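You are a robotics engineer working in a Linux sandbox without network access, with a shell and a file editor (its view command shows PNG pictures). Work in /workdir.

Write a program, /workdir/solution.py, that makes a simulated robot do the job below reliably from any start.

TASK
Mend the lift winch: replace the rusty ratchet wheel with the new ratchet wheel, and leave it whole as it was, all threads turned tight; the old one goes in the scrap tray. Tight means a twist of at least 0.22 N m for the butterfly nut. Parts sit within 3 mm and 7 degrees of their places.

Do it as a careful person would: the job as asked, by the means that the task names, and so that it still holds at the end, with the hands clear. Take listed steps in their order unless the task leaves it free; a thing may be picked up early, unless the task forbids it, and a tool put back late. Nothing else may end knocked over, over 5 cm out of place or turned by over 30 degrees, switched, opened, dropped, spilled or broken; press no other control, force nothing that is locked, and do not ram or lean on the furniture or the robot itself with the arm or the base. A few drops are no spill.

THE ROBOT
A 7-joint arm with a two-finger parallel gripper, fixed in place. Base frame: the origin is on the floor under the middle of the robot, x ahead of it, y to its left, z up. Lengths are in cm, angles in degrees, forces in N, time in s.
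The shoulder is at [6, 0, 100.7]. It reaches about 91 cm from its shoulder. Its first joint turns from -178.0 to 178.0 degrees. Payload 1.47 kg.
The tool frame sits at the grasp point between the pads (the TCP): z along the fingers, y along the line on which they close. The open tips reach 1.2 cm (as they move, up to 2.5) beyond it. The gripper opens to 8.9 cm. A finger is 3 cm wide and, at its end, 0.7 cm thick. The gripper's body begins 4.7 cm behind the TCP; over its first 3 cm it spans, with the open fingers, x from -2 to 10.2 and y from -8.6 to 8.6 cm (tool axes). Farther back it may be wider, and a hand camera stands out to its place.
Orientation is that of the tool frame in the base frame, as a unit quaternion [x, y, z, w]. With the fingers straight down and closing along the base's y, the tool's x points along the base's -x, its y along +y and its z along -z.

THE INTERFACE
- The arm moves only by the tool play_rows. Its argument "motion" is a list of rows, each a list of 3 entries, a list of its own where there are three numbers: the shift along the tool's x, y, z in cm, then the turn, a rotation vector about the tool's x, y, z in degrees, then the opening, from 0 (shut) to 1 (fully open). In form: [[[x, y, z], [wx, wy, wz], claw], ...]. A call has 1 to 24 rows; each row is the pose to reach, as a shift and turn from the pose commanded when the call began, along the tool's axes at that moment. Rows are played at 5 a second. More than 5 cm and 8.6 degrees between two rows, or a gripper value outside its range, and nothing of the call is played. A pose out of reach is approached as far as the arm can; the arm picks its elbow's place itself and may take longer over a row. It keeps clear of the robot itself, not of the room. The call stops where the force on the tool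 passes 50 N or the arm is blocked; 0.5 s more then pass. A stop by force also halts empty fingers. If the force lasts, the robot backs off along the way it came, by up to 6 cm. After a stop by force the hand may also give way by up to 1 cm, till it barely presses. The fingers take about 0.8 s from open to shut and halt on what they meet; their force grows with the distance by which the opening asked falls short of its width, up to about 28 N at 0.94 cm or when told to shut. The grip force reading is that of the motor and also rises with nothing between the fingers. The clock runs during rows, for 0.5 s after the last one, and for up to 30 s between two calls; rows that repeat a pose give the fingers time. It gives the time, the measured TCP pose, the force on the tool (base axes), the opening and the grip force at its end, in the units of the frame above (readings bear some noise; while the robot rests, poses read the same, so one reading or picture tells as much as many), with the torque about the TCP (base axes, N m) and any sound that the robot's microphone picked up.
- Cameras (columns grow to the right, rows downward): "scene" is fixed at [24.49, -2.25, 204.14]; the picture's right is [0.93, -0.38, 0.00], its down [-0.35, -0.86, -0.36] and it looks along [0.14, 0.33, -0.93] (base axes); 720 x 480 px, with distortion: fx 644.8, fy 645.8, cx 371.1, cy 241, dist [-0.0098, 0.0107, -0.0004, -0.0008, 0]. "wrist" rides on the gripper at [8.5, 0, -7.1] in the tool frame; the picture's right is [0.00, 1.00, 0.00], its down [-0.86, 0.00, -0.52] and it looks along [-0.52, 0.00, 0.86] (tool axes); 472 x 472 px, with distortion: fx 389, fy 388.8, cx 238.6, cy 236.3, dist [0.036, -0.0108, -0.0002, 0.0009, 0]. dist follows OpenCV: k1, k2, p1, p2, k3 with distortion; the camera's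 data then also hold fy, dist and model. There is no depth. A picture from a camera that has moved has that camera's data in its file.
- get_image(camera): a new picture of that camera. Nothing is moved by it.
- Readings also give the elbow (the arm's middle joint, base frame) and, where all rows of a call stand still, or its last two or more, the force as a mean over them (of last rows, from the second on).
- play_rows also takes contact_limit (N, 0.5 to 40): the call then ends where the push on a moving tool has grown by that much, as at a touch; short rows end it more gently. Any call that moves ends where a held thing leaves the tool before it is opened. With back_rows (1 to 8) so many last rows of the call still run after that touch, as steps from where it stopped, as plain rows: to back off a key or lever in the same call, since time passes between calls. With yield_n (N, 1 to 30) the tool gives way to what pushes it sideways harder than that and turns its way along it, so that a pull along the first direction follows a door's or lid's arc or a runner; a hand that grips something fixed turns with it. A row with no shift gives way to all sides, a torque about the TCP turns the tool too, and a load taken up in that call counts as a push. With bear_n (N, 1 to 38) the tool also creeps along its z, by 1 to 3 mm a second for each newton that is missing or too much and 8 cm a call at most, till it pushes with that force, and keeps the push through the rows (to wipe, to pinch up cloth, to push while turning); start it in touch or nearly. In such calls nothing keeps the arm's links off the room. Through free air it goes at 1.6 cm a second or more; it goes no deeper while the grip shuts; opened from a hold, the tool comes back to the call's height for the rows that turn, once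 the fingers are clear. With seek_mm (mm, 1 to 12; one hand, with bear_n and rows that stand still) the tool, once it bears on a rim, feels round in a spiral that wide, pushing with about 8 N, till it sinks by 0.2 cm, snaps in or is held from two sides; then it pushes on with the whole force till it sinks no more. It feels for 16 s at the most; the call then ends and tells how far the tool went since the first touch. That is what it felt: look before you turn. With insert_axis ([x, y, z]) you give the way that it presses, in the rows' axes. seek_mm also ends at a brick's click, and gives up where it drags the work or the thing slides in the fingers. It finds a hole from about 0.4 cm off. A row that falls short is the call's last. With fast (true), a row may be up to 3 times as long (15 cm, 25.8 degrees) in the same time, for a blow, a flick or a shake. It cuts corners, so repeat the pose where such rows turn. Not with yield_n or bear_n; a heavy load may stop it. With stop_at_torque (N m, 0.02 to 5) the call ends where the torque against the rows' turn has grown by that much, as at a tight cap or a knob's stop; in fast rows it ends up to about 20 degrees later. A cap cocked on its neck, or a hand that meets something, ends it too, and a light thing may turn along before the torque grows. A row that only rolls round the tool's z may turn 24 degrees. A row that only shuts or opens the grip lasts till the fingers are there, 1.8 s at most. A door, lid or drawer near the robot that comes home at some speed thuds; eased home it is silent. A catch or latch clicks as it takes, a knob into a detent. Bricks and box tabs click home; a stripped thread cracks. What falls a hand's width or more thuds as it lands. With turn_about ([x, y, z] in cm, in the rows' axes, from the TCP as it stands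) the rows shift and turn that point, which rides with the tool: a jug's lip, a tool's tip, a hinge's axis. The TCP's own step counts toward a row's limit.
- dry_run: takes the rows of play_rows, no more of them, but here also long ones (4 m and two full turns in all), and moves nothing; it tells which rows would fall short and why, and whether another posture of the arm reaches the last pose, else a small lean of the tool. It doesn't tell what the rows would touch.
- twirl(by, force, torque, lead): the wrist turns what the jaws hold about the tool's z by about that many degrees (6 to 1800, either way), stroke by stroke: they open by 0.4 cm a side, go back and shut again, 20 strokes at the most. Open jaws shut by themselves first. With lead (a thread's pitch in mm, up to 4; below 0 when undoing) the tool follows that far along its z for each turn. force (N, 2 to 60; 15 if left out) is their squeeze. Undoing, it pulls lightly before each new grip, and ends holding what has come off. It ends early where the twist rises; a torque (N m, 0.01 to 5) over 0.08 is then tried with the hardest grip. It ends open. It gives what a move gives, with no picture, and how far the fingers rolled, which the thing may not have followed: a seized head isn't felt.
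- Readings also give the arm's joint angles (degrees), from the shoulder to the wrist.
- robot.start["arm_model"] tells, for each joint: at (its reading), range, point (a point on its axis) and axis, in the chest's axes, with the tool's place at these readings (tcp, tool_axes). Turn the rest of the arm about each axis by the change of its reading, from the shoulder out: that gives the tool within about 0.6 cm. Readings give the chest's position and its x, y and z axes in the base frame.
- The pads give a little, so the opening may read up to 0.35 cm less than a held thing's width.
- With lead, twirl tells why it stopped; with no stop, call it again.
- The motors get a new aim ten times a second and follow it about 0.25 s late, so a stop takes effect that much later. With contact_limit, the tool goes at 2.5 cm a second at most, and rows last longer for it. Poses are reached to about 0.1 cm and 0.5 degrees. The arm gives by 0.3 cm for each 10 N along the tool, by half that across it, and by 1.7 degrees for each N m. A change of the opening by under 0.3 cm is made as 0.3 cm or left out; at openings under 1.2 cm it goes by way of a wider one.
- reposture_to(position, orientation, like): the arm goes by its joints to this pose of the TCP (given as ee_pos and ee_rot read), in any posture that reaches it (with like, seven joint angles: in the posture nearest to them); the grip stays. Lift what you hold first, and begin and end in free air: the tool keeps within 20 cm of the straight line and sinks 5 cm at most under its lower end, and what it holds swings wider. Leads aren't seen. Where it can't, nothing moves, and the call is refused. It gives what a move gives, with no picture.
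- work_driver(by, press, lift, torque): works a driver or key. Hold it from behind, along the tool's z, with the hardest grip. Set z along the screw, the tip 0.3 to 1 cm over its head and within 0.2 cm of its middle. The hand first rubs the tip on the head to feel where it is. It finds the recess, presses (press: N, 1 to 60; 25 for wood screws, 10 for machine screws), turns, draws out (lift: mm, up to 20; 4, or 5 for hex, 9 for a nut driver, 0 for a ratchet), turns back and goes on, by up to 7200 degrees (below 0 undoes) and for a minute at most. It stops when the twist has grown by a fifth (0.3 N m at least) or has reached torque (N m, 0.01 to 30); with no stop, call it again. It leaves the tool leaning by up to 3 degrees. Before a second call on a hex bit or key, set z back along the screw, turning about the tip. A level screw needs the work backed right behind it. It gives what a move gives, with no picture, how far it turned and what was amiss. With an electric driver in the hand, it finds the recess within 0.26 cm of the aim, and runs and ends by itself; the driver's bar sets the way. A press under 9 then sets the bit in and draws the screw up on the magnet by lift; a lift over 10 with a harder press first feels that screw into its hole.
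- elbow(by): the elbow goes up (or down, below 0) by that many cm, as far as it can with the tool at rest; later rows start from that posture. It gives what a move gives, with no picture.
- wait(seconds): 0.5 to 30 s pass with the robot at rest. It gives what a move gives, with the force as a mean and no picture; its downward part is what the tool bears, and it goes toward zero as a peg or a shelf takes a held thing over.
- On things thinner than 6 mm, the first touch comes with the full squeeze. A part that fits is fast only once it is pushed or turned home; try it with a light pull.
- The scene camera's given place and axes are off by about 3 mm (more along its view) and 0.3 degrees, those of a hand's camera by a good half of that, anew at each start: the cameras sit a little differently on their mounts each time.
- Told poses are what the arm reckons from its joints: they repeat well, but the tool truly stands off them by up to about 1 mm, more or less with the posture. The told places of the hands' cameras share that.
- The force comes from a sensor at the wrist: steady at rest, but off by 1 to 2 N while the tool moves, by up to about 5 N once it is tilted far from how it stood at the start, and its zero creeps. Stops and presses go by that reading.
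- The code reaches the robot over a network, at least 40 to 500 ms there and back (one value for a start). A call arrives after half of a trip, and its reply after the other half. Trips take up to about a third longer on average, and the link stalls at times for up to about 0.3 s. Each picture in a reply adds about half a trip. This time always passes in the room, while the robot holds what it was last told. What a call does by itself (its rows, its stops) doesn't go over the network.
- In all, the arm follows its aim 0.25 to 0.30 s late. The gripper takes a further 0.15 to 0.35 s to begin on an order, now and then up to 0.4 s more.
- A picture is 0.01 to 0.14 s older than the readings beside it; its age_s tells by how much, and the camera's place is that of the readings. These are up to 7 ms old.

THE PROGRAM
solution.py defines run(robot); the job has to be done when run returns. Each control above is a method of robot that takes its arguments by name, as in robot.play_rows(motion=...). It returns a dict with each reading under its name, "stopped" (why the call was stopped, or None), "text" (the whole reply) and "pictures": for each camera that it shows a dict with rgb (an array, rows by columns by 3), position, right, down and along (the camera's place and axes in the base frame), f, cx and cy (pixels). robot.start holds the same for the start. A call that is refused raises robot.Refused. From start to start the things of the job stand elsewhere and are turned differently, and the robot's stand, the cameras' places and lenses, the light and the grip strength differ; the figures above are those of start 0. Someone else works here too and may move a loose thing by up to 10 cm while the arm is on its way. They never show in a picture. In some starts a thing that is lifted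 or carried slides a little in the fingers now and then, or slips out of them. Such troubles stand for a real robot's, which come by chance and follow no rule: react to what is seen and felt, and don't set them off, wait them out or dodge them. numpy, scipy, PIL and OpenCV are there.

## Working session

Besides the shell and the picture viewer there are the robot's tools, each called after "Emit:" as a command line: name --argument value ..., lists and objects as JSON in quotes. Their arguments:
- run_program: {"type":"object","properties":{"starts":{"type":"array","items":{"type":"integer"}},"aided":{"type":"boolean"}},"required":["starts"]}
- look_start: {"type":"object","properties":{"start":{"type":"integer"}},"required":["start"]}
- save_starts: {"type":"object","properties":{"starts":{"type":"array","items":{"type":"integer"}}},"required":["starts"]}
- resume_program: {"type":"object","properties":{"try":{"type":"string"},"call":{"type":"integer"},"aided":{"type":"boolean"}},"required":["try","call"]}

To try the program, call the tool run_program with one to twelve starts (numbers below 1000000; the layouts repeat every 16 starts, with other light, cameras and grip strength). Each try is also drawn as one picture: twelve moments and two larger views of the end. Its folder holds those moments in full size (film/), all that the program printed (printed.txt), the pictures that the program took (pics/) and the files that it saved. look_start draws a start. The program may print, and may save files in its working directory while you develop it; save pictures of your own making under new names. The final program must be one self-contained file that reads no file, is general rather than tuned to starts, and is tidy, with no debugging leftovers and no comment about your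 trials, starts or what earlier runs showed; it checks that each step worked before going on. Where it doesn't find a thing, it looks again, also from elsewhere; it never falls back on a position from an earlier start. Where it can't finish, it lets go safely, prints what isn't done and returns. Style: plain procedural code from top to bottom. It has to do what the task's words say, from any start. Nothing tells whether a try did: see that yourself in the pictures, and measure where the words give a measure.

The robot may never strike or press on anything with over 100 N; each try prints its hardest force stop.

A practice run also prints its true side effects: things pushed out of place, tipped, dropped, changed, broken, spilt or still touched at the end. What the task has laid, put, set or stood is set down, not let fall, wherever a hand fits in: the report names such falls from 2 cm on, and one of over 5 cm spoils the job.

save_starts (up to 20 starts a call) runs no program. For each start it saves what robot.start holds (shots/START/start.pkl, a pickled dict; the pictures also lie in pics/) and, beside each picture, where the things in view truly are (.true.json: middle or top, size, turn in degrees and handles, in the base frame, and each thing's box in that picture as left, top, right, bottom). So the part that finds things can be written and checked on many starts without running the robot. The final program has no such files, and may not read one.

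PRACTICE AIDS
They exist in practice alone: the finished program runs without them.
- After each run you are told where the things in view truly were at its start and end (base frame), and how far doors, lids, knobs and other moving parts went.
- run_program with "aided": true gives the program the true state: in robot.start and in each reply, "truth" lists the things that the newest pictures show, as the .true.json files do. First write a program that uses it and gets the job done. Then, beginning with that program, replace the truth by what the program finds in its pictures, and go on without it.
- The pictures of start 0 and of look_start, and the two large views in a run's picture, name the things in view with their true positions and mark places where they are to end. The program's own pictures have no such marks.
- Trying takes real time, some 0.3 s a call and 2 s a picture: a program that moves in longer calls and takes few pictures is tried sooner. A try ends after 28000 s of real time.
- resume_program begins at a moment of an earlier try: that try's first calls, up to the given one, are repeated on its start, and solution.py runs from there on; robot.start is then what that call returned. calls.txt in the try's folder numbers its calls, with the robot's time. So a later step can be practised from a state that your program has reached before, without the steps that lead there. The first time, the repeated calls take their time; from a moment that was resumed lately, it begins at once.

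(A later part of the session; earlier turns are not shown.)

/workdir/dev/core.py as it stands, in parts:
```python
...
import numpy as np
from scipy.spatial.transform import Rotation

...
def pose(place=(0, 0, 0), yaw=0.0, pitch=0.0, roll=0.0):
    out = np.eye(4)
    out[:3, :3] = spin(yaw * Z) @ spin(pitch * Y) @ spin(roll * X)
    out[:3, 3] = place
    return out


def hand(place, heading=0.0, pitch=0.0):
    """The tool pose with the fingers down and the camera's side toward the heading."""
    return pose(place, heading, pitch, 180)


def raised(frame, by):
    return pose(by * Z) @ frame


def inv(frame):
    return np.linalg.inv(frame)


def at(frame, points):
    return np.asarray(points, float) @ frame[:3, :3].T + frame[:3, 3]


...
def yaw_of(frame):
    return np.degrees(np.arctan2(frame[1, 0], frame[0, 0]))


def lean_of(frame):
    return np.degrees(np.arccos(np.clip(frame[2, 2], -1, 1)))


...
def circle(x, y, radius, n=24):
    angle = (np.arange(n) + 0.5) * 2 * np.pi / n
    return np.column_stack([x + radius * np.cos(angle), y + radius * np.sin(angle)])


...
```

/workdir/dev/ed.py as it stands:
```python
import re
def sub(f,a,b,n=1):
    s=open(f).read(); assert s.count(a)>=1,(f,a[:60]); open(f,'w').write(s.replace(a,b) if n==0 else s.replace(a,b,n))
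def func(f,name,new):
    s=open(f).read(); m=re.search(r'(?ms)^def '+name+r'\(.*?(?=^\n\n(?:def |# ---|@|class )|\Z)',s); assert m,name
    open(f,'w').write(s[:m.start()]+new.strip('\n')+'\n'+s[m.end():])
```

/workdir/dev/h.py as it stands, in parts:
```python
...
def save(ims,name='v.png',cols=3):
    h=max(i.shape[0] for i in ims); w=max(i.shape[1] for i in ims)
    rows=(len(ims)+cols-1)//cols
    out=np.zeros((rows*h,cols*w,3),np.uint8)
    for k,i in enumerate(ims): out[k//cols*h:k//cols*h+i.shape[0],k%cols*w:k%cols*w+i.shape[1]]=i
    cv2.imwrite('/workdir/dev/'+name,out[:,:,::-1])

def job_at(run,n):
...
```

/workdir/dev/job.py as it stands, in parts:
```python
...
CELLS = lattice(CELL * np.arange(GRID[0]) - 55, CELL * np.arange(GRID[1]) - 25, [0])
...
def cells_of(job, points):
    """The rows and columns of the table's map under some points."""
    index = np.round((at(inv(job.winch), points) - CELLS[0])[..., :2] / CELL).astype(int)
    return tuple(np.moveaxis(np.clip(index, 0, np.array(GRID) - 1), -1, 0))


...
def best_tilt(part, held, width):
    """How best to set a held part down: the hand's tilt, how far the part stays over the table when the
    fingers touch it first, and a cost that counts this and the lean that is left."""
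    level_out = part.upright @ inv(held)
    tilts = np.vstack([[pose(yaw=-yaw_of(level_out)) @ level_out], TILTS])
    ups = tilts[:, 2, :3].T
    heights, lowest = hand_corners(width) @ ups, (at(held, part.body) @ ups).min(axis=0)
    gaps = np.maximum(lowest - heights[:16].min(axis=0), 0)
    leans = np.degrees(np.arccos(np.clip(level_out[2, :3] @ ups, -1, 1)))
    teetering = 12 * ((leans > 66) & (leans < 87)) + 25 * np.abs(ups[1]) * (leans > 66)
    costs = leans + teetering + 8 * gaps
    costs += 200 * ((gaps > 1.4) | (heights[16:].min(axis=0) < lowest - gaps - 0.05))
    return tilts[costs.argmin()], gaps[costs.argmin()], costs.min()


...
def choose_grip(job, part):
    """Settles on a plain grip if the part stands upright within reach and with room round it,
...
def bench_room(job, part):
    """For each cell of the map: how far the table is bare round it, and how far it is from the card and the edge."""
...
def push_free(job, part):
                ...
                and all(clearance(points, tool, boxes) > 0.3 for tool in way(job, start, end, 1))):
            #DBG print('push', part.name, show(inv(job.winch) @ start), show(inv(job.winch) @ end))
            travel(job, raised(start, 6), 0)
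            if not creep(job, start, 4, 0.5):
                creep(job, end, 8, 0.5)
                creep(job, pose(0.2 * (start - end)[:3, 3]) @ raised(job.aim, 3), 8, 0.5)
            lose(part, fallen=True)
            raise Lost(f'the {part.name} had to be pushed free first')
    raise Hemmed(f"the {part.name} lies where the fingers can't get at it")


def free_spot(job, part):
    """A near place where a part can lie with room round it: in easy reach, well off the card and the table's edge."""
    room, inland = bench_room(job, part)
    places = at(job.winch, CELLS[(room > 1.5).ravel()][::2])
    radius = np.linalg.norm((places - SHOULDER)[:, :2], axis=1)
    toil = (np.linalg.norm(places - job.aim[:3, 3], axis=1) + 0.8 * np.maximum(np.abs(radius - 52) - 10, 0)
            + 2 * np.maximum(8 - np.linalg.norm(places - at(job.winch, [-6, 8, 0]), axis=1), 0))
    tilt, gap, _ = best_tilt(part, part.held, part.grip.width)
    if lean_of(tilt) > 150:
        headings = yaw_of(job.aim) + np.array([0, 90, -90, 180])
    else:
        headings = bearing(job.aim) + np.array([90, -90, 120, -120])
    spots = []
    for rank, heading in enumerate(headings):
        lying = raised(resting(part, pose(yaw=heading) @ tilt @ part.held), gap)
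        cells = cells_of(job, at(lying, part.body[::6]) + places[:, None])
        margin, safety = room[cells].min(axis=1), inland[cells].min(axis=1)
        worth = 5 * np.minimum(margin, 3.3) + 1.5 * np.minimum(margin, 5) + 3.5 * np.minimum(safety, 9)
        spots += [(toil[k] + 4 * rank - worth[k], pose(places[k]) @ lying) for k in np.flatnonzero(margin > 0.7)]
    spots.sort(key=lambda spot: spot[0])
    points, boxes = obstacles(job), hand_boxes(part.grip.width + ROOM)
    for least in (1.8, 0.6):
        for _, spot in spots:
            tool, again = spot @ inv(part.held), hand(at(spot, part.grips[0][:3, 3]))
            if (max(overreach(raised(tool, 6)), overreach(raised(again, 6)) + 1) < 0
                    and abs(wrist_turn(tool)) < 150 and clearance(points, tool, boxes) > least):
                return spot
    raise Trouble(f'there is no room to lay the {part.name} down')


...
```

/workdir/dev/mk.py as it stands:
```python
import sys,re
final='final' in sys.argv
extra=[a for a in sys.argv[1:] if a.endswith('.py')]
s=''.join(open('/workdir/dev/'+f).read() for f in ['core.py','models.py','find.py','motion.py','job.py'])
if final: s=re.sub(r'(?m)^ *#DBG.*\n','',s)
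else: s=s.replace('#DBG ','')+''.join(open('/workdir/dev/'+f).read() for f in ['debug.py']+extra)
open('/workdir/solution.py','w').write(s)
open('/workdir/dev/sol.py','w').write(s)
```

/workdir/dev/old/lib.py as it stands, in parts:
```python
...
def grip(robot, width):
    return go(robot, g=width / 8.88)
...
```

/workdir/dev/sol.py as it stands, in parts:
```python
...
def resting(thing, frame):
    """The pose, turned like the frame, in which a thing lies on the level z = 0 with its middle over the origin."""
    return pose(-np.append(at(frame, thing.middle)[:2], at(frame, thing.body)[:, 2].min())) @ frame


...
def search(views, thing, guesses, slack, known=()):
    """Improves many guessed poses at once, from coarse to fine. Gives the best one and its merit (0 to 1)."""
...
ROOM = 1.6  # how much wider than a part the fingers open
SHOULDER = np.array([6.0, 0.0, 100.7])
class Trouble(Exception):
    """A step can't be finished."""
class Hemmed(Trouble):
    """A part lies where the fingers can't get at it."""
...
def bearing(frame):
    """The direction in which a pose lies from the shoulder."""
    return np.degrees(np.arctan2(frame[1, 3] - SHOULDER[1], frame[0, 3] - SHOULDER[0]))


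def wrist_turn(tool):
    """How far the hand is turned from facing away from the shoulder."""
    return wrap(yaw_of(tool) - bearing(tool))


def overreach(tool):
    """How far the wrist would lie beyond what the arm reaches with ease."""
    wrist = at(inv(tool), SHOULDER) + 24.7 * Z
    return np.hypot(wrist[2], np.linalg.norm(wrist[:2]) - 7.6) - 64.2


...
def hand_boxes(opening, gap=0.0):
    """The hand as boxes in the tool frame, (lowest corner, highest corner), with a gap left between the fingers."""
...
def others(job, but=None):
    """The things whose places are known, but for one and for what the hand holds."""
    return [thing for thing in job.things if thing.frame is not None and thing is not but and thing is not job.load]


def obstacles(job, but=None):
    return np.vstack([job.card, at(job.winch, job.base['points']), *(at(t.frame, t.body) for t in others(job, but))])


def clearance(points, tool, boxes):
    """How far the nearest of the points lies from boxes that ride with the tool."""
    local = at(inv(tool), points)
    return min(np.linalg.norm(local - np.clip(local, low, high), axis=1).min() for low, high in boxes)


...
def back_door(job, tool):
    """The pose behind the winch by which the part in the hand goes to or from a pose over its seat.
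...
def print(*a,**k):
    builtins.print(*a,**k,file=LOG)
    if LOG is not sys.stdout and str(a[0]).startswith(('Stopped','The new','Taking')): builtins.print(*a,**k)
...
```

```bash
cd /workdir/dev; cat > t24.py <<'EOF'
import re,glob
rows=[]
for f in sorted(glob.glob('/workdir/runs/0[12][0-9]_*/log.txt')):
    if int(f.split('/')[3][:3])<15: continue
    L=open(f).read().split('\n')
    pin=None; before=None
    for i,l in enumerate(L):
        if re.match(r"askew (crank|guard)'s nut",l):
            m=re.search(r'ypr \[(.*?)\]',l)
            if m: before=[round(float(x)) for x in m.group(1).split()[1:]]
        m=re.match(r"pinch (\w+'s nut) .*ypr \[(.*?)\] ([\d.]+) in hand \[(.*?)\] \[(.*?)\] (-?\d+)",l)
        if m: pin=(m.group(3),m.group(2).split()[1],m.group(4).split(),m.group(5).split(),before)
        m=re.match(r"lay (\w+'s nut) True",l)
        if m and pin:
            tr=eval(l[l.index('[('):]) if '[(' in l else []
            if not tr: continue
            t=max(tr,key=lambda t:t[2]) 
            after=None
            for k in L[i+1:]:
                if re.match(r"(askew|close) "+m.group(1),k) and '[(' in k:
                    tt=eval(k[k.index('[('):]); after=min(tt,key=lambda u:sum((a-b)**2 for a,b in zip(u[0],t[0])))[2]; break
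            rows.append((pin[0],float(pin[3][1]),t[2],after,pin[4],pin[1],pin[2],pin[3][0],f.split('/')[3]))
            pin=None
for r in sorted(rows,key=lambda r:(r[0],r[1])): print(*r)
EOF
python3 t24.py
```

```text
0.4 0.0 1 None [0, 0] 0. ['2.45', '0.', '2.4'] 0. 018_start58
0.4 0.0 90 90 [0, 0] -12. ['-2.1', '-0.', '1.36'] 0. 019_start73
0.4 0.0 3 0 [5, -3] -12. ['-2.1', '0.01', '1.75'] 0. 021_start110
0.4 0.0 0 0 [1, -1] 12. ['2.1', '0.', '1.86'] 0. 021_start111
0.4 0.0 1 0 [-2, 0] 33. ['-0.23', '-0.', '2.82'] 0. 021_start115
2.08 48.5 57 107 [-11, -91] -12. ['-1.1', '-0.13', '2.22'] 0.3 019_start81
2.08 48.6 44 122 [-11, 89] 0. ['-0.7', '0.13', '1.81'] 0.5 021_start79
2.08 49.1 48 122 [-11, 91] 12. ['0.7', '0.13', '2.07'] 0.4 021_start79
2.08 49.2 48 122 [-12, 91] 25. ['1.1', '0.13', '2.07'] 0.4 021_start79
2.08 49.2 45 122 [-12, 90] 0. ['-0.', '0.13', '1.82'] 0.6 021_start79
2.08 50.1 44 90 [-12, 91] 0. ['0.7', '-0.13', '1.82'] 0.6 017_start54
2.08 51.0 48 90 [12, -92] 0. ['0.7', '0.13', '1.82'] 0.6 021_start79
2.08 52.2 59 122 [-20, 93] 0. ['0.7', '0.13', '1.82'] 0.6 018_start59
3.68 0.0 1 None [0, 123] 0. ['0.7', '0.', '1.87'] 0. 016_start47
3.68 0.0 1 0 [0, 0] 0. ['0.7', '0.', '1.87'] 0. 017_start50
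3.68 0.0 1 0 [-1, -1] 0. ['-0.7', '-0.', '1.87'] 0. 017_start54
3.68 0.0 1 0 [-1, 0] -25. ['-0.75', '0.', '1.86'] 0. 017_start60
3.68 0.0 1 0 [-1, 0] 0. ['0.7', '-0.', '1.87'] 0. 017_start60
3.68 0.0 1 0 [2, -1] -25. ['-0.75', '0.', '1.86'] 0. 017_start63
3.68 0.0 1 0 [1, -1] 0. ['-0.', '0.', '1.87'] 0. 018_start67
3.68 0.0 0 0 [11, 92] 12. ['0.73', '0.', '1.87'] 0. 018_start68
3.68 0.0 1 0 [0, -1] 0. ['-0.7', '-0.', '1.37'] 0. 019_start86
3.68 0.0 2 0 [-1, -1] 0. ['-0.7', '0.', '1.37'] 0. 021_start92
3.68 10.1 1 0 [11, 92] 33. ['0.99', '-0.', '2.06'] 1.3 018_start68
3.68 10.2 1 0 [-10, -92] 33. ['0.99', '-0.', '2.06'] 1.3 018_start57
3.68 17.8 17 0 [-11, 89] 12. ['-0.12', '-0.', '2.17'] 0. 017_start52
3.68 18.9 30 0 [-12, -91] 12. ['-0.12', '-0.', '2.17'] 0. 019_start81
3.68 26.9 122 122 [-12, 91] 11.8 ['0.98', '0.', '2.17'] 1. 019_start73
3.68 29.6 23 0 [11, 95] 12. ['0.58', '-0.', '1.76'] 0.8 017_start54
3.68 33.9 34 0 [11, -94] 0. ['-0.82', '0.', '1.73'] 0. 019_start73
3.68 34.2 28 0 [0, -120] 33. ['0.98', '-0.', '2.15'] 1. 018_start59
3.68 34.3 90 90 [10, -93] 0. ['-0.12', '0.', '1.74'] 0.2 021_start80
3.68 34.8 30 0 [0, -120] 33. ['0.98', '0.', '2.15'] 1. 017_start60
3.68 36.1 28 0 [0, -122] 33. ['0.98', '0.', '2.15'] 1. 017_start62
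3.68 37.3 27 0 [0, -123] 33. ['0.98', '0.', '2.14'] 1. 016_start42
3.68 39.3 31 0 [8, -91] 0. ['0.98', '0.', '1.99'] 1. 021_start79
3.68 41.1 31 0 [-1, 126] 33. ['0.98', '0.', '2.14'] 1. 019_start71
3.68 45.4 0 0 [12, -106] 0. ['-0.82', '0.01', '1.71'] 0. 019_start78
3.68 53.2 46 None [1, -121] 12. ['-0.11', '0.03', '2.1'] 0.1 019_start79
3.68 53.6 52 None [-10, 91] -12. ['-0.58', '-0.', '2.02'] 0. 018_start58
3.68 53.9 50 122 [-1, 125] 12. ['-0.11', '0.', '2.09'] 0.1 021_start79
3.68 54.2 49 0 [1, 121] 12. ['0.58', '-0.', '2.1'] 0.7 018_start67
3.68 54.3 50 122 [-2, 126] 12. ['-0.11', '0.', '2.09'] 0.1 021_start79
3.68 55.0 49 122 [-1, 126] 12. ['-0.11', '0.', '2.09'] 0.1 021_start79
3.68 55.3 52 122 [1, -126] 12. ['-0.11', '0.', '2.09'] 0.1 021_start79
3.68 58.5 48 0 [1, 122] 12. ['0.98', '-0.', '2.1'] 1. 019_start71
3.68 64.3 65 122 [-1, -122] -0. ['-0.8', '-0.03', '1.93'] 0. 021_start79
3.68 74.3 79 122 [0, -122] -12. ['-1.19', '-0.', '2.06'] 0. 017_start62
3.68 84.1 72 122 [-1, 120] -12. ['-1.19', '0.', '2.06'] 0. 019_start71
3.68 96.2 96 90 [0, 121] -35. ['-1.15', '-0.', '2.03'] 0. 021_start79
3.68 96.5 96 90 [0, 122] -35. ['-1.15', '-0.', '2.03'] 0. 021_start79
3.68 96.9 97 90 [0, 122] -35. ['-1.15', '0.', '2.03'] 0. 021_start79
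3.68 103.2 96 90 [0, -122] 0. ['-0.99', '0.', '1.93'] 0.8 021_start79
```

```bash
cd /workdir/dev; cat > t25.py <<'EOF'
import re,glob,sys
for name in ('crank','ratchet guard','new wheel'):
  rows=[]
  for f in sorted(glob.glob('/workdir/runs/0[12][0-9]_*/log.txt')):
    if int(f.split('/')[3][:3])<16: continue
    L=open(f).read().split('\n')
    pin=None; before=None
    for i,l in enumerate(L):
        if l.startswith(f'askew {name} '):
            m=re.search(r'ypr \[(.*?)\]',l)
            if m: before=[round(float(x)) for x in m.group(1).split()[1:]]
        m=re.match(r"pinch ("+name+r") \[.*ypr \[(.*?)\] ([\d.]+) in hand \[(.*?)\] \[(.*?)\] (-?\d+)",l)
        if m: pin=(m.group(3),m.group(2).split()[1],m.group(4).split(),m.group(5).split(),before)
        m=re.match(r"lay ("+name+") True",l)
        if m and pin:
            tr=eval(l[l.index('[('):]) if '[(' in l else []
            if not tr: continue
            t=tr[0]; after=None
            for k in L[i+1:]:
                if re.match(r"(askew|close) "+m.group(1)+' ',k) and '[(' in k:
                    after=eval(k[k.index('[('):])[0][2]; break
            if float(pin[3][1])>8: rows.append((pin[0],float(pin[3][1]),t[2],after,pin[4],pin[1],pin[3][0],f.split('/')[3][:3]+f.split('/')[3][9:]))
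            pin=None
  print(name)
  for r in sorted(rows,key=lambda r:(r[0],r[1])): print(*r)
EOF
python3 t25.py
```

```text
crank
0.42 35.7 45 90 [-2, 91] -45. 0. 01974
0.42 46.1 48 90 [-2, -90] -12. 0. 01637
1.8 90.6 76 13 [20, -168] 25. 0. 01977
2.24 9.2 11 13 [-5, -98] 25. 0. 01754
2.24 12.2 13 13 [-3, -89] 12. 0. 01755
2.24 12.7 13 13 [-2, -89] 12. 0. 01751
2.24 12.9 14 13 [-3, 90] 12. 0. 01974
2.24 13.2 15 13 [-2, 90] 12. 0. 01749
2.24 17.7 13 None [5, -115] 33. 0. 01865
2.24 18.6 25 13 [-2, -90] -45. 0. 01637
2.24 20.4 16 None [0, -97] 12. 0. 01975
2.24 24.9 25 13 [-2, -91] 0. 0. 01752
2.24 29.9 29 13 [0, 107] 12. 0. 01754
2.24 34.4 37 13 [-2, -88] -12. 0. 01857
2.24 39.2 37 13 [6, -116] 12. 0. 02179
2.92 22.5 28 90 [-3, -89] 12. 0.1 01972
2.92 22.7 29 90 [-3, -89] 12. 0. 01752
2.92 24.2 29 90 [-2, 90] 12. 0.1 01859
ratchet guard
0.3 87.3 87 180 [0, -180] 33. 0. 01869
0.3 88.8 89 None [2, 177] 33. 0. 01975
0.3 89.7 90 90 [0, -180] 25. 0. 01867
0.3 90.1 91 None [0, 180] 25. 0. 01979
0.3 90.2 91 90 [0, -180] 25. 0. 01869
1.9 44.9 136 180 [0, 90] 0. 0. 01869
5.81 8.5 0 0 [7, -11] 0. 1.1 01638
5.81 8.7 0 0 [-24, 0] 0. 1.1 01973
5.81 9.2 6 0 [6, -13] 0. 0.4 021117
5.81 9.5 10 0 [0, -23] 0. 1.2 01633
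5.81 9.6 0 0 [0, -12] 12. 1.2 021110
5.81 9.9 10 0 [89, 81] 25. 0. 01749
5.81 9.9 10 0 [-90, -33] 25. 0. 01867
5.81 10.0 9 0 [90, -40] 25. 0. 02179
5.81 10.1 9 0 [-90, -116] 25. 0. 01763
5.81 10.2 9 0 [90, -163] 25. 0. 01754
5.81 75.9 77 174 [0, -179] 33. 0. 01749
5.81 76.1 78 180 [0, -180] 33. 0. 01749
5.81 79.5 80 180 [8, -168] 25. 0. 01749
5.81 82.5 85 90 [7, 180] 25. 0. 01749
5.81 89.3 89 90 [0, 180] 25. 0. 01754
5.81 89.8 90 90 [0, 180] 25. 0. 02179
5.81 95.6 95 90 [0, -180] 12. 0. 01763
new wheel
4.8 44.5 45 0 [-42, 149] 25. 0. 01755
4.8 52.9 53 0 [-46, 159] 24.6 0. 02180
```

```bash
cd /workdir/dev; cat > e6.py <<'EOF'
from ed import *
J='job.py'
sub(J,'''    teetering = 12 * ((leans > 66) & (leans < 87)) + 25 * np.abs(ups[1]) * (leans > 66)
''','''    teetering = 15 * (leans > 38) + 12 * ((leans > 66) & (leans < 87)) + 25 * np.abs(ups[1]) * (leans > 66)
''')
func(J,'free_spot','''
def nearest(places, points):
    """For each place, how far it is from the nearest of the points, as seen from above."""
    return cKDTree(np.asarray(points)[:, :2]).query(places[..., :2])[0]


def toil_of(job, part, places, askew):
    """What speaks against taking the part in the hand to each place: a long way, a stretched or folded arm,
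    passing over loose things now or later and, if it will lie askew there, little room to lean the hand."""
    start = at(job.aim @ part.held, part.body.mean(axis=0))
    toil = nearest(places, [start]) + 0.8 * np.maximum(np.abs(nearest(places, [SHOULDER]) - 52) - 10, 0)
    toil += 2.5 * np.maximum(8 - nearest(places, at(job.winch, [[-5, 8, 0], [-10, 7, 0], [-15, 7, 0]])), 0)
    ways = start + np.linspace(0.3, 1, 8)[:, None, None] * (places - start)
    for other in others(job, part):
        if not other.mounted:
            gaps = nearest(ways, at(other.frame, other.body)).min(axis=0)
            toil += 2.5 * np.maximum(2 + 0.6 * part.size - gaps, 0)
    points = obstacles(job)
    return toil + 3 * askew * np.maximum(14 - nearest(places, points[points[:, 2] > job.winch[2, 3] + 3.5]), 0)


def free_spot(job, part):
    """A near place where a part can lie with room round it: in easy reach, well off the card and the table's edge."""
    room, inland = bench_room(job, part)
    places = at(job.winch, CELLS[(room > 1.5).ravel()][::2])
    tilt, gap, cost = best_tilt(part, part.held, part.grip.width)
    toil = toil_of(job, part, places, cost > 38)
    if lean_of(tilt) > 150:
        headings = yaw_of(job.aim) + np.array([0, 90, -90, 180])
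    else:
        headings = bearing(job.aim) + np.array([90, -90, 120, -120])
    spots = []
    for rank, heading in enumerate(headings):
        lying = raised(resting(part, pose(yaw=heading) @ tilt @ part.held), gap)
        cells = cells_of(job, at(lying, part.body[::6]) + places[:, None])
        margin, safety = room[cells].min(axis=1), inland[cells].min(axis=1)
        worth = 5 * np.minimum(margin, 3.3) + 1.5 * np.minimum(margin, 5) + 3.5 * np.minimum(safety, 9)
        spots += [(toil[k] + 4 * rank - worth[k], pose(places[k]) @ lying) for k in np.flatnonzero(margin > 0.7)]
    spots.sort(key=lambda spot: spot[0])
    points, boxes = obstacles(job), hand_boxes(part.grip.width + ROOM)
    for least in (1.8, 0.6):
        for _, spot in spots:
            tool, again = spot @ inv(part.held), hand(at(spot, part.grips[0][:3, 3]))
            if (max(overreach(raised(tool, 6)), overreach(raised(again, 6)) + 1) < 0
                    and abs(wrist_turn(tool)) < 150 and clearance(points, tool, boxes) > least):
                return spot
    raise Trouble(f'there is no room to lay the {part.name} down')
''')
sub('core.py','from scipy.spatial.transform import Rotation','from scipy.spatial import cKDTree\nfrom scipy.spatial.transform import Rotation')
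sub(J,'''    raise Hemmed(f"the {part.name} lies where the fingers can't get at it")
''','''    by_winch = nearest(middle, job.winch[None, :3, 3]) < 18
    raise (Hemmed if by_winch else Trouble)(f"the {part.name} lies where the fingers can't get at it")
''')
EOF
cp job.py old/job_021.py; python3 e6.py; python3 mk.py
cat > t26.py <<'EOF'
from h import *
import sys,time
ims=[]
for run in sorted(glob.glob('/workdir/runs/020_*'))+['/workdir/runs/021_start'+s for s in ('75','79','109','110')]:
    run=run.split('/')[-1]
    for n in range(6,12):
        try: job,v=job_at(run,n)
        except Exception as e: continue
        if job.load is not None: break
    im=np.dstack([job.table*90,job.table*120,job.table*90]).astype(np.uint8); im[job.behind]=(60,60,90)
    im=cv2.resize(im.transpose(1,0,2)[::-1],None,fx=2,fy=2,interpolation=cv2.INTER_NEAREST).copy()
    def px(p): q=at(inv(job.winch),p); return np.column_stack([(q[:,0]+55)*4,(35-q[:,1])*4]).astype(int)
    t=time.time()
    for part,col in ((job.crank_nut,(255,255,0)),(job.crank,(255,60,60)),(job.guard_nut,(255,160,0)),(job.guard,(255,255,255))):
        job.load=None; part.mounted=True; part.frame=job.winch@part.seat; choose_grip(job,part)
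        job.load=part; part.held=inv(part.grip.tool); part.mounted=False
        job.aim=raised(part.frame,10.5-part.seat[2,3])@part.grip.tool; job.reading=dict(job.reading,opening=part.width)
        job.aim=back_door(job,job.aim); a=px(at(job.aim@part.held,part.body.mean(axis=0)[None]))[0]
        part.frame=free_spot(job,part)
        for p in px(at(part.frame,part.body)): cv2.circle(im,tuple(int(x) for x in p),0,col,-1)
        b=px(at(part.frame,part.body.mean(axis=0)[None]))[0]; cv2.line(im,tuple(map(int,a)),tuple(map(int,b)),col,1)
    for th,col in ((job.new_wheel,(0,255,255)),(job.tray,(200,0,0))):
        if th.frame is not None:
            for p in px(at(th.frame,th.body)): cv2.circle(im,tuple(int(x) for x in p),0,col,-1)
    cv2.putText(im,run[9:],(2,12),0,0.45,(0,255,0)); ims.append(im)
print(time.time()-t)
save(ims,cols=4)
EOF
python3 t26.py | tail -1
```

```text
1.8803598880767822
```

View /workdir/dev/v.png

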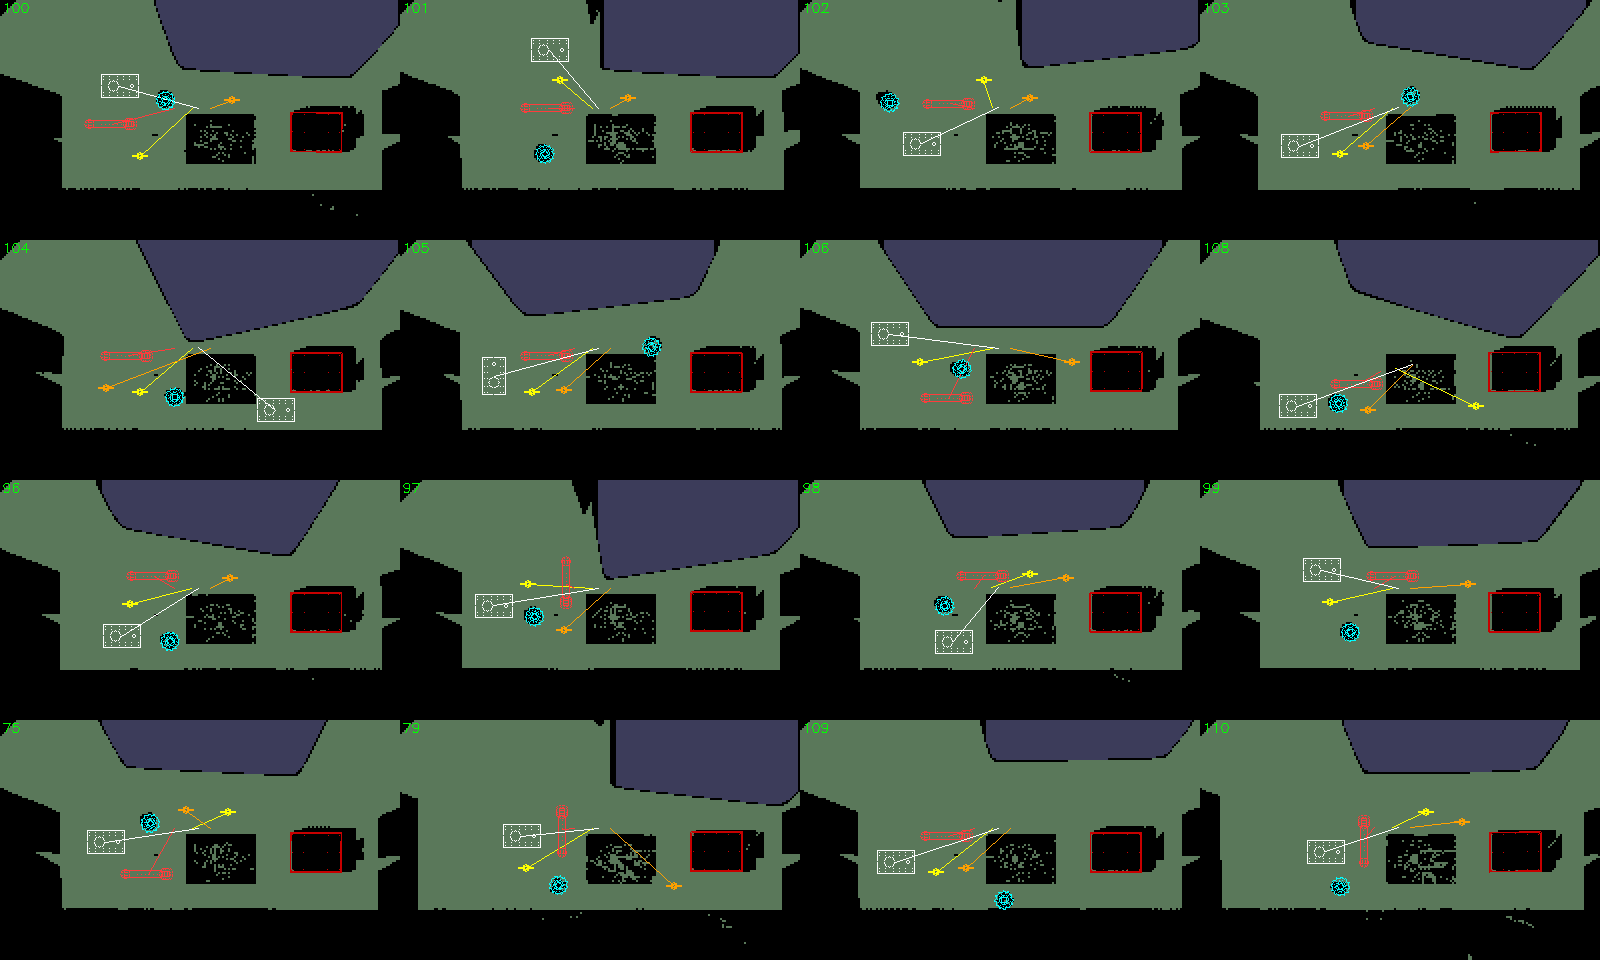

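```bash
cd /workdir/dev; cat > e7.py <<'EOF'
from ed import *
J='job.py'
func(J,'toil_of','''
def toil_of(job, part, places, askew):
    """What speaks against taking the part in the hand to each place: a long way, a stretched or folded arm, lying
    under the way of other parts, passing over a loose nut and, if it will lie askew, little room to lean the hand."""
    start, points = at(job.aim @ part.held, part.body.mean(axis=0)), obstacles(job)
    toil = nearest(places, [start]) + 0.8 * np.maximum(np.abs(nearest(places, [SHOULDER]) - 52) - 10, 0)
    lane = [[-5, 8, 0]] + [[-10, 7, 0], [-15, 7, 0], [2, 7, 0]] * part.threaded
    toil += 2 * np.maximum(8 - nearest(places, at(job.winch, lane)), 0)
    nuts = [other.frame[:3, 3] for other in others(job, part) if other.threaded and not other.mounted]
    if nuts:
        ways = start + np.linspace(0.3, 1, 8)[:, None, None] * (places - start)
        toil += 2 * np.maximum(3 + 0.6 * part.size - nearest(ways, nuts).min(axis=0), 0)
    if askew:
        toil += 3 * np.maximum(14 - nearest(places, points[points[:, 2] > job.winch[2, 3] + 3.5]), 0)
    return toil
''')
EOF
python3 e7.py; python3 mk.py; python3 t26.py | tail -1
```

```text
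1.676764965057373
```

View /workdir/dev/v.png

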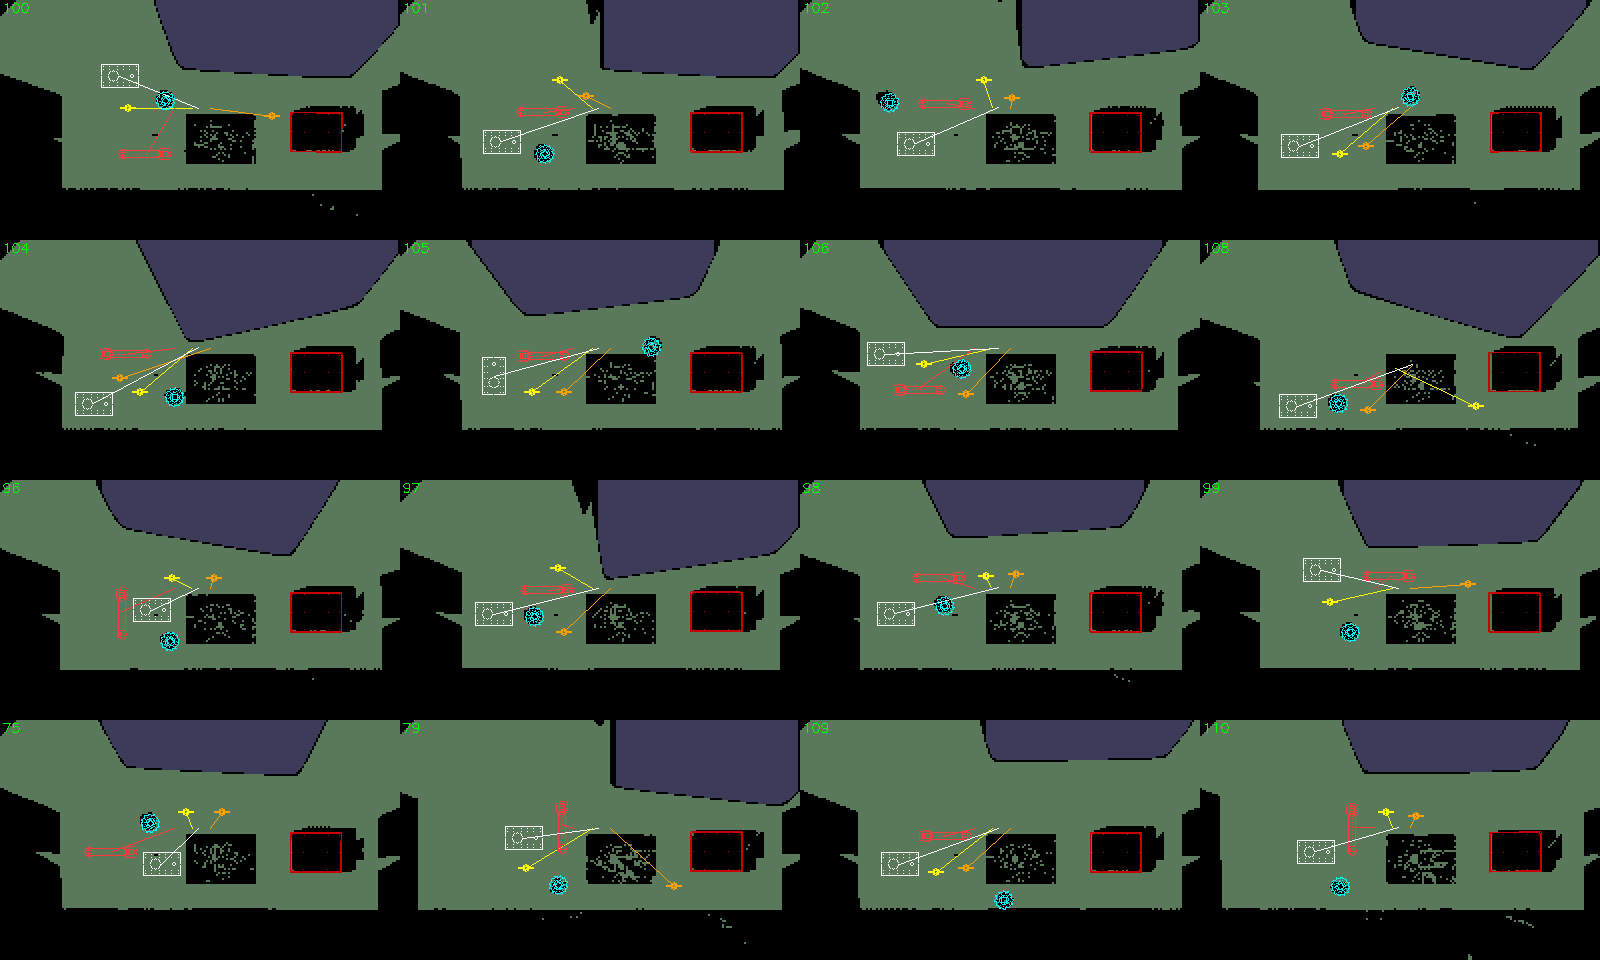

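```bash
cd /workdir/dev; sed -i 's/toil += 2 \* np.maximum(8 - nearest(places, at(job.winch, lane)), 0)/toil += (2 + part.threaded) * np.maximum(8 - nearest(places, at(job.winch, lane)), 0)/' job.py; sed -i 's/^SEED=6/SEED=7/' drop.py && python3 mk.py drop.py && python3 -c "import sol"
```

```text
(no output)
```

Emit:
run_program --starts '[118,119,120,121,122,123,124,125,126,127,128,129]' --aided true

```text
start 118: the program ran to its end; ended at 943 s after 420 calls; force stops 0; side effects: none; picture: runs/022_start118/film.png
truly, at the start (base frame, cm): new ratchet wheel middle [66.3, -17.6, 75.1], turned -78.0 degrees; ratchet guard middle [35.7, -35.1, 78.9], turned -135.0 degrees; winch crank middle [40.1, -30.6, 83.4], turned -135.0 degrees; butterfly nut middle [33.5, -37.2, 80.9], turned -135.0 degrees; butterfly nut middle [36.8, -33.9, 83.9], turned -135.0 degrees; scrap top [21.2, -52.3, 74.4], turned -135.0 degrees; scrap tray middle [21.2, -52.3, 75.4], turned -135.0 degrees
truly, at the end (base frame, cm): ratchet guard middle [35.6, -35.1, 78.9], turned -134.0 degrees; winch crank middle [40.1, -30.7, 83.4], turned -137.0 degrees; butterfly nut middle [33.5, -37.2, 80.9], turned -13.0 degrees; butterfly nut middle [36.8, -33.9, 83.9], turned 21.0 degrees; rusty ratchet wheel middle [21.3, -52.3, 75.5], turned -149.0 degrees; scrap top [21.2, -52.3, 74.4], turned -135.0 degrees; scrap tray middle [21.2, -52.3, 75.4], turned -135.0 degrees; leaflet middle [43.4, -69.6, 87.3], turned -128.0 degrees
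The new wheel is in, the rusty one is in the tray, and both nuts are tight.

start 119: the program ran to its end; ended at 1728 s after 654 calls; force stops 0; side effects: none; picture: runs/022_start119/film.png
truly, at the start (base frame, cm): new ratchet wheel middle [54.0, 53.1, 75.1], turned 151.0 degrees; ratchet guard middle [49.2, 42.7, 78.9], turned -45.0 degrees; winch crank middle [44.8, 47.1, 83.4], turned -45.0 degrees; butterfly nut middle [51.3, 40.6, 80.9], turned -45.0 degrees; butterfly nut middle [48.1, 43.8, 83.9], turned -45.0 degrees; scrap top [66.5, 28.3, 74.4], turned -45.0 degrees
truly, at the end (base frame, cm): ratchet guard middle [49.3, 42.7, 78.9], turned -45.0 degrees; winch crank middle [44.9, 47.2, 83.4], turned -47.0 degrees; butterfly nut middle [48.1, 43.8, 83.9], turned -116.0 degrees; butterfly nut middle [51.3, 40.6, 80.9], turned 81.0 degrees; rusty ratchet wheel middle [66.5, 28.3, 75.5], turned -75.0 degrees; scrap top [66.5, 28.3, 74.4], turned -45.0 degrees; scrap tray middle [66.5, 28.3, 75.4], turned -45.0 degrees; leaflet middle [75.6, 59.2, 87.3], turned -55.0 degrees
Taking the crank off, since the crank's nut lies where the fingers can't get at it.
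The new wheel is in, the rusty one is in the tray, and both nuts are tight.

start 120: the program ran to its end; ended at 1196 s after 474 calls; force stops 0; side effects: none; picture: runs/022_start120/film.png
truly, at the start (base frame, cm): new ratchet wheel middle [40.7, 45.3, 75.1], turned 134.0 degrees; ratchet guard middle [52.8, 39.2, 78.9], turned -45.0 degrees; winch crank middle [48.3, 43.6, 83.4], turned -45.0 degrees; butterfly nut middle [54.9, 37.0, 80.9], turned -45.0 degrees; butterfly nut middle [51.6, 40.3, 83.9], turned -45.0 degrees; scrap top [70.0, 24.7, 74.4], turned -45.0 degrees
truly, at the end (base frame, cm): ratchet guard middle [52.8, 39.1, 78.9], turned -45.0 degrees; winch crank middle [48.4, 43.7, 83.4], turned -47.0 degrees; butterfly nut middle [54.9, 37.0, 80.9], turned -123.0 degrees; butterfly nut middle [51.6, 40.3, 83.9], turned -69.0 degrees; rusty ratchet wheel middle [70.0, 24.7, 75.5], turned -75.0 degrees; scrap top [70.0, 24.7, 74.4], turned -45.0 degrees; leaflet middle [75.7, 49.3, 87.3], turned -33.0 degrees; scrap tray middle [70.0, 24.7, 75.4], turned -45.0 degrees
The new wheel is in, the rusty one is in the tray, and both nuts are tight.

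start 121: the program ran to its end; ended at 801 s after 382 calls; force stops 0; side effects: none; picture: runs/022_start121/film.png
truly, at the start (base frame, cm): new ratchet wheel middle [52.4, 44.2, 75.1], turned 89.0 degrees; ratchet guard middle [42.2, 42.7, 78.9], turned -45.0 degrees; winch crank middle [37.7, 47.1, 83.4], turned -45.0 degrees; butterfly nut middle [44.3, 40.6, 80.9], turned -45.0 degrees; butterfly nut middle [41.0, 43.8, 83.9], turned -45.0 degrees; scrap top [59.4, 28.3, 74.4], turned -45.0 degrees; scrap tray middle [59.4, 28.3, 75.4], turned -45.0 degrees
truly, at the end (base frame, cm): ratchet guard middle [42.1, 42.7, 78.9], turned -45.0 degrees; winch crank middle [37.8, 47.2, 83.4], turned -47.0 degrees; butterfly nut middle [44.3, 40.6, 80.9], turned 92.0 degrees; butterfly nut middle [41.0, 43.8, 83.9], turned -59.0 degrees; rusty ratchet wheel middle [59.3, 28.2, 75.5], turned -75.0 degrees; scrap top [59.4, 28.3, 74.4], turned -45.0 degrees; leaflet middle [57.9, 66.3, 87.3], turned -38.0 degrees; scrap tray middle [59.4, 28.3, 75.4], turned -45.0 degrees
The new wheel is in, the rusty one is in the tray, and both nuts are tight.

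start 122: the program ran to its end; ended at 1272 s after 591 calls; force stops 0; side effects: none; picture: runs/022_start122/film.png
truly, at the start (base frame, cm): new ratchet wheel middle [62.6, 6.5, 75.1], turned 143.0 degrees; ratchet guard middle [60.0, -9.6, 78.9], turned -90.0 degrees; winch crank middle [60.0, -3.3, 83.4], turned -90.0 degrees; butterfly nut middle [60.0, -12.6, 80.9], turned -90.0 degrees; butterfly nut middle [60.0, -8.0, 83.9], turned -90.0 degrees; scrap top [62.0, -32.0, 74.4], turned -90.0 degrees
truly, at the end (base frame, cm): ratchet guard middle [60.0, -9.6, 78.9], turned -89.0 degrees; winch crank middle [60.1, -3.4, 83.4], turned -92.0 degrees; butterfly nut middle [60.0, -12.6, 80.9], turned 32.0 degrees; butterfly nut middle [60.0, -8.0, 83.9], turned -119.0 degrees; rusty ratchet wheel middle [62.0, -32.0, 75.5], turned -120.0 degrees; scrap top [62.0, -32.0, 74.4], turned -90.0 degrees; leaflet middle [83.2, -8.2, 87.3], turned -90.0 degrees; scrap tray middle [62.0, -32.0, 75.4], turned -90.0 degrees
The new wheel is in, the rusty one is in the tray, and both nuts are tight.

start 123: the program ran to its end; ended at 907 s after 438 calls; force stops 0; side effects: none; picture: runs/022_start123/film.png
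truly, at the start (base frame, cm): new ratchet wheel middle [38.7, 51.9, 75.1], turned -96.0 degrees; ratchet guard middle [45.7, 32.1, 78.9], turned -45.0 degrees; winch crank middle [41.3, 36.5, 83.4], turned -45.0 degrees; butterfly nut middle [47.8, 30.0, 80.9], turned -45.0 degrees; butterfly nut middle [44.6, 33.2, 83.9], turned -45.0 degrees; rusty ratchet wheel middle [44.6, 33.2, 79.1], turned -45.0 degrees; scrap top [62.9, 17.7, 74.4], turned -45.0 degrees
truly, at the end (base frame, cm): ratchet guard middle [45.7, 32.1, 78.9], turned -45.0 degrees; winch crank middle [41.4, 36.6, 83.4], turned -47.0 degrees; butterfly nut middle [47.8, 30.0, 80.9], turned 78.0 degrees; butterfly nut middle [44.6, 33.2, 83.9], turned 110.0 degrees; rusty ratchet wheel middle [63.0, 17.7, 75.5], turned -75.0 degrees; scrap top [62.9, 17.7, 74.4], turned -45.0 degrees; scrap tray middle [62.9, 17.7, 75.4], turned -45.0 degrees; leaflet middle [65.9, 57.2, 87.3], turned -49.0 degrees
The new wheel is in, the rusty one is in the tray, and both nuts are tight.

start 124: the program ran to its end; ended at 1036 s after 448 calls; force stops 0; side effects: none; picture: runs/022_start124/film.png
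truly, at the start (base frame, cm): new ratchet wheel middle [29.7, 61.1, 75.1], turned -81.0 degrees; ratchet guard middle [49.2, 49.8, 78.9], turned -45.0 degrees; winch crank middle [44.8, 54.2, 83.4], turned -45.0 degrees; butterfly nut middle [51.3, 47.6, 80.9], turned -45.0 degrees; butterfly nut middle [48.1, 50.9, 83.9], turned -45.0 degrees; scrap top [66.5, 35.3, 74.4], turned -45.0 degrees
truly, at the end (base frame, cm): ratchet guard middle [49.3, 49.8, 78.9], turned -45.0 degrees; winch crank middle [44.9, 54.3, 83.4], turned -47.0 degrees; butterfly nut middle [51.3, 47.6, 80.9], turned -91.0 degrees; butterfly nut middle [48.1, 50.9, 83.9], turned -61.0 degrees; rusty ratchet wheel middle [66.5, 35.5, 75.5], turned -75.0 degrees; scrap top [66.5, 35.3, 74.4], turned -45.0 degrees; leaflet middle [70.4, 64.2, 87.3], turned -61.0 degrees; scrap tray middle [66.5, 35.3, 75.4], turned -45.0 degrees
The new wheel is in, the rusty one is in the tray, and both nuts are tight.

start 125: the program ran to its end; ended at 912 s after 438 calls; force stops 0; side effects: none; picture: runs/022_start125/film.png
truly, at the start (base frame, cm): new ratchet wheel middle [38.3, 39.5, 75.1], turned 51.0 degrees; ratchet guard middle [49.2, 42.7, 78.9], turned -45.0 degrees; winch crank middle [44.8, 47.1, 83.4], turned -45.0 degrees; butterfly nut middle [51.3, 40.6, 80.9], turned -45.0 degrees; butterfly nut middle [48.1, 43.8, 83.9], turned -45.0 degrees; scrap top [66.5, 28.3, 74.4], turned -45.0 degrees
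truly, at the end (base frame, cm): ratchet guard middle [49.2, 42.7, 78.9], turned -45.0 degrees; winch crank middle [44.9, 47.2, 83.4], turned -47.0 degrees; butterfly nut middle [51.3, 40.6, 80.9], turned 17.0 degrees; butterfly nut middle [48.1, 43.8, 83.9], turned -64.0 degrees; rusty ratchet wheel middle [66.5, 28.2, 75.5], turned -76.0 degrees; scrap top [66.5, 28.3, 74.4], turned -45.0 degrees; scrap tray middle [66.5, 28.3, 75.4], turned -45.0 degrees; leaflet middle [82.2, 58.3, 87.3], turned -44.0 degrees
The new wheel is in, the rusty one is in the tray, and both nuts are tight.

start 126: the program ran to its end; ended at 1040 s after 506 calls; force stops 0; side effects: none; picture: runs/022_start126/film.png
truly, at the start (base frame, cm): new ratchet wheel middle [25.8, 49.7, 75.1], turned -19.0 degrees; ratchet guard middle [45.7, 39.2, 78.9], turned -45.0 degrees; winch crank middle [41.3, 43.6, 83.4], turned -45.0 degrees; butterfly nut middle [47.8, 37.0, 80.9], turned -45.0 degrees; butterfly nut middle [44.6, 40.3, 83.9], turned -45.0 degrees; rusty ratchet wheel middle [44.6, 40.3, 79.1], turned -45.0 degrees; scrap top [62.9, 24.7, 74.4], turned -45.0 degrees
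truly, at the end (base frame, cm): ratchet guard middle [45.7, 39.2, 78.9], turned -45.0 degrees; winch crank middle [41.3, 43.7, 83.4], turned -47.0 degrees; butterfly nut middle [47.8, 37.0, 80.9], turned 85.0 degrees; butterfly nut middle [44.6, 40.3, 83.9], turned -64.0 degrees; rusty ratchet wheel middle [62.8, 24.8, 75.5], turned -60.0 degrees; scrap top [62.9, 24.7, 74.4], turned -45.0 degrees; scrap tray middle [62.9, 24.7, 75.4], turned -45.0 degrees; leaflet middle [71.7, 57.5, 87.3], turned -44.0 degrees
The new wheel is in, the rusty one is in the tray, and both nuts are tight.

start 127: the program ran to its end; ended at 715 s after 275 calls; force stops 0; side effects: lw guard on the floor; picture: runs/022_start127/film.png
truly, at the start (base frame, cm): new ratchet wheel middle [58.6, 17.3, 75.1], turned 53.0 degrees; ratchet guard middle [65.0, 0.4, 78.9], turned -90.0 degrees; winch crank middle [65.0, 6.7, 83.4], turned -90.0 degrees; butterfly nut middle [65.0, -2.6, 80.9], turned -90.0 degrees; butterfly nut middle [65.0, 2.0, 83.9], turned -90.0 degrees; scrap top [67.0, -22.0, 74.4], turned -90.0 degrees
truly, at the end (base frame, cm): new ratchet wheel middle [58.6, 17.3, 75.1], turned 53.0 degrees; ratchet guard middle [27.2, 42.0, 0.9], turned -159.0 degrees; winch crank middle [73.2, 16.4, 76.5], turned 0.0 degrees; butterfly nut middle [69.1, -11.1, 75.0], turned 88.0 degrees; butterfly nut middle [63.0, 25.4, 75.0], turned -88.0 degrees; rusty ratchet wheel middle [65.0, 2.0, 79.1], turned -90.0 degrees; scrap top [67.0, -22.0, 74.4], turned -90.0 degrees
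Stopped: the ratchet guard can't be found. Not done: remove the ratchet guard, remove the rusty wheel, install the new wheel, install the ratchet guard, install the guard's nut, install the crank, install the crank's nut.

start 128: the program ran to its end; ended at 1071 s after 497 calls; force stops 0; side effects: none; picture: runs/022_start128/film.png
truly, at the start (base frame, cm): new ratchet wheel middle [24.9, 45.4, 75.1], turned 178.0 degrees; ratchet guard middle [38.6, 39.2, 78.9], turned -45.0 degrees; winch crank middle [34.2, 43.6, 83.4], turned -45.0 degrees; butterfly nut middle [40.7, 37.0, 80.9], turned -45.0 degrees; butterfly nut middle [37.5, 40.3, 83.9], turned -45.0 degrees; scrap top [55.9, 24.7, 74.4], turned -45.0 degrees; scrap tray middle [55.9, 24.7, 75.4], turned -45.0 degrees
truly, at the end (base frame, cm): ratchet guard middle [38.7, 39.2, 78.9], turned -45.0 degrees; winch crank middle [34.3, 43.7, 83.4], turned -47.0 degrees; butterfly nut middle [40.7, 37.0, 80.9], turned 71.0 degrees; butterfly nut middle [37.5, 40.3, 83.9], turned -58.0 degrees; rusty ratchet wheel middle [56.0, 24.8, 75.5], turned -75.0 degrees; scrap top [55.9, 24.7, 74.4], turned -45.0 degrees; leaflet middle [56.4, 62.1, 87.3], turned -54.0 degrees; scrap tray middle [55.9, 24.7, 75.4], turned -45.0 degrees
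The new wheel is in, the rusty one is in the tray, and both nuts are tight.

start 129: the program ran to its end; ended at 1012 s after 483 calls; force stops 0; side effects: none; picture: runs/022_start129/film.png
truly, at the start (base frame, cm): new ratchet wheel middle [33.5, 52.5, 75.1], turned -9.0 degrees; ratchet guard middle [49.2, 35.6, 78.9], turned -45.0 degrees; winch crank middle [44.8, 40.1, 83.4], turned -45.0 degrees; butterfly nut middle [51.3, 33.5, 80.9], turned -45.0 degrees; butterfly nut middle [48.1, 36.8, 83.9], turned -45.0 degrees; scrap top [66.5, 21.2, 74.4], turned -45.0 degrees
truly, at the end (base frame, cm): ratchet guard middle [49.2, 35.7, 78.9], turned -45.0 degrees; winch crank middle [44.9, 40.1, 83.4], turned -47.0 degrees; butterfly nut middle [51.3, 33.5, 80.9], turned 77.0 degrees; butterfly nut middle [48.1, 36.8, 83.9], turned -70.0 degrees; rusty ratchet wheel middle [66.7, 21.3, 75.5], turned -60.0 degrees; scrap top [66.5, 21.2, 74.4], turned -45.0 degrees; leaflet middle [74.9, 39.1, 87.3], turned -30.0 degrees; scrap tray middle [66.5, 21.2, 75.4], turned -45.0 degrees
The new wheel is in, the rusty one is in the tray, and both nuts are tight.
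```

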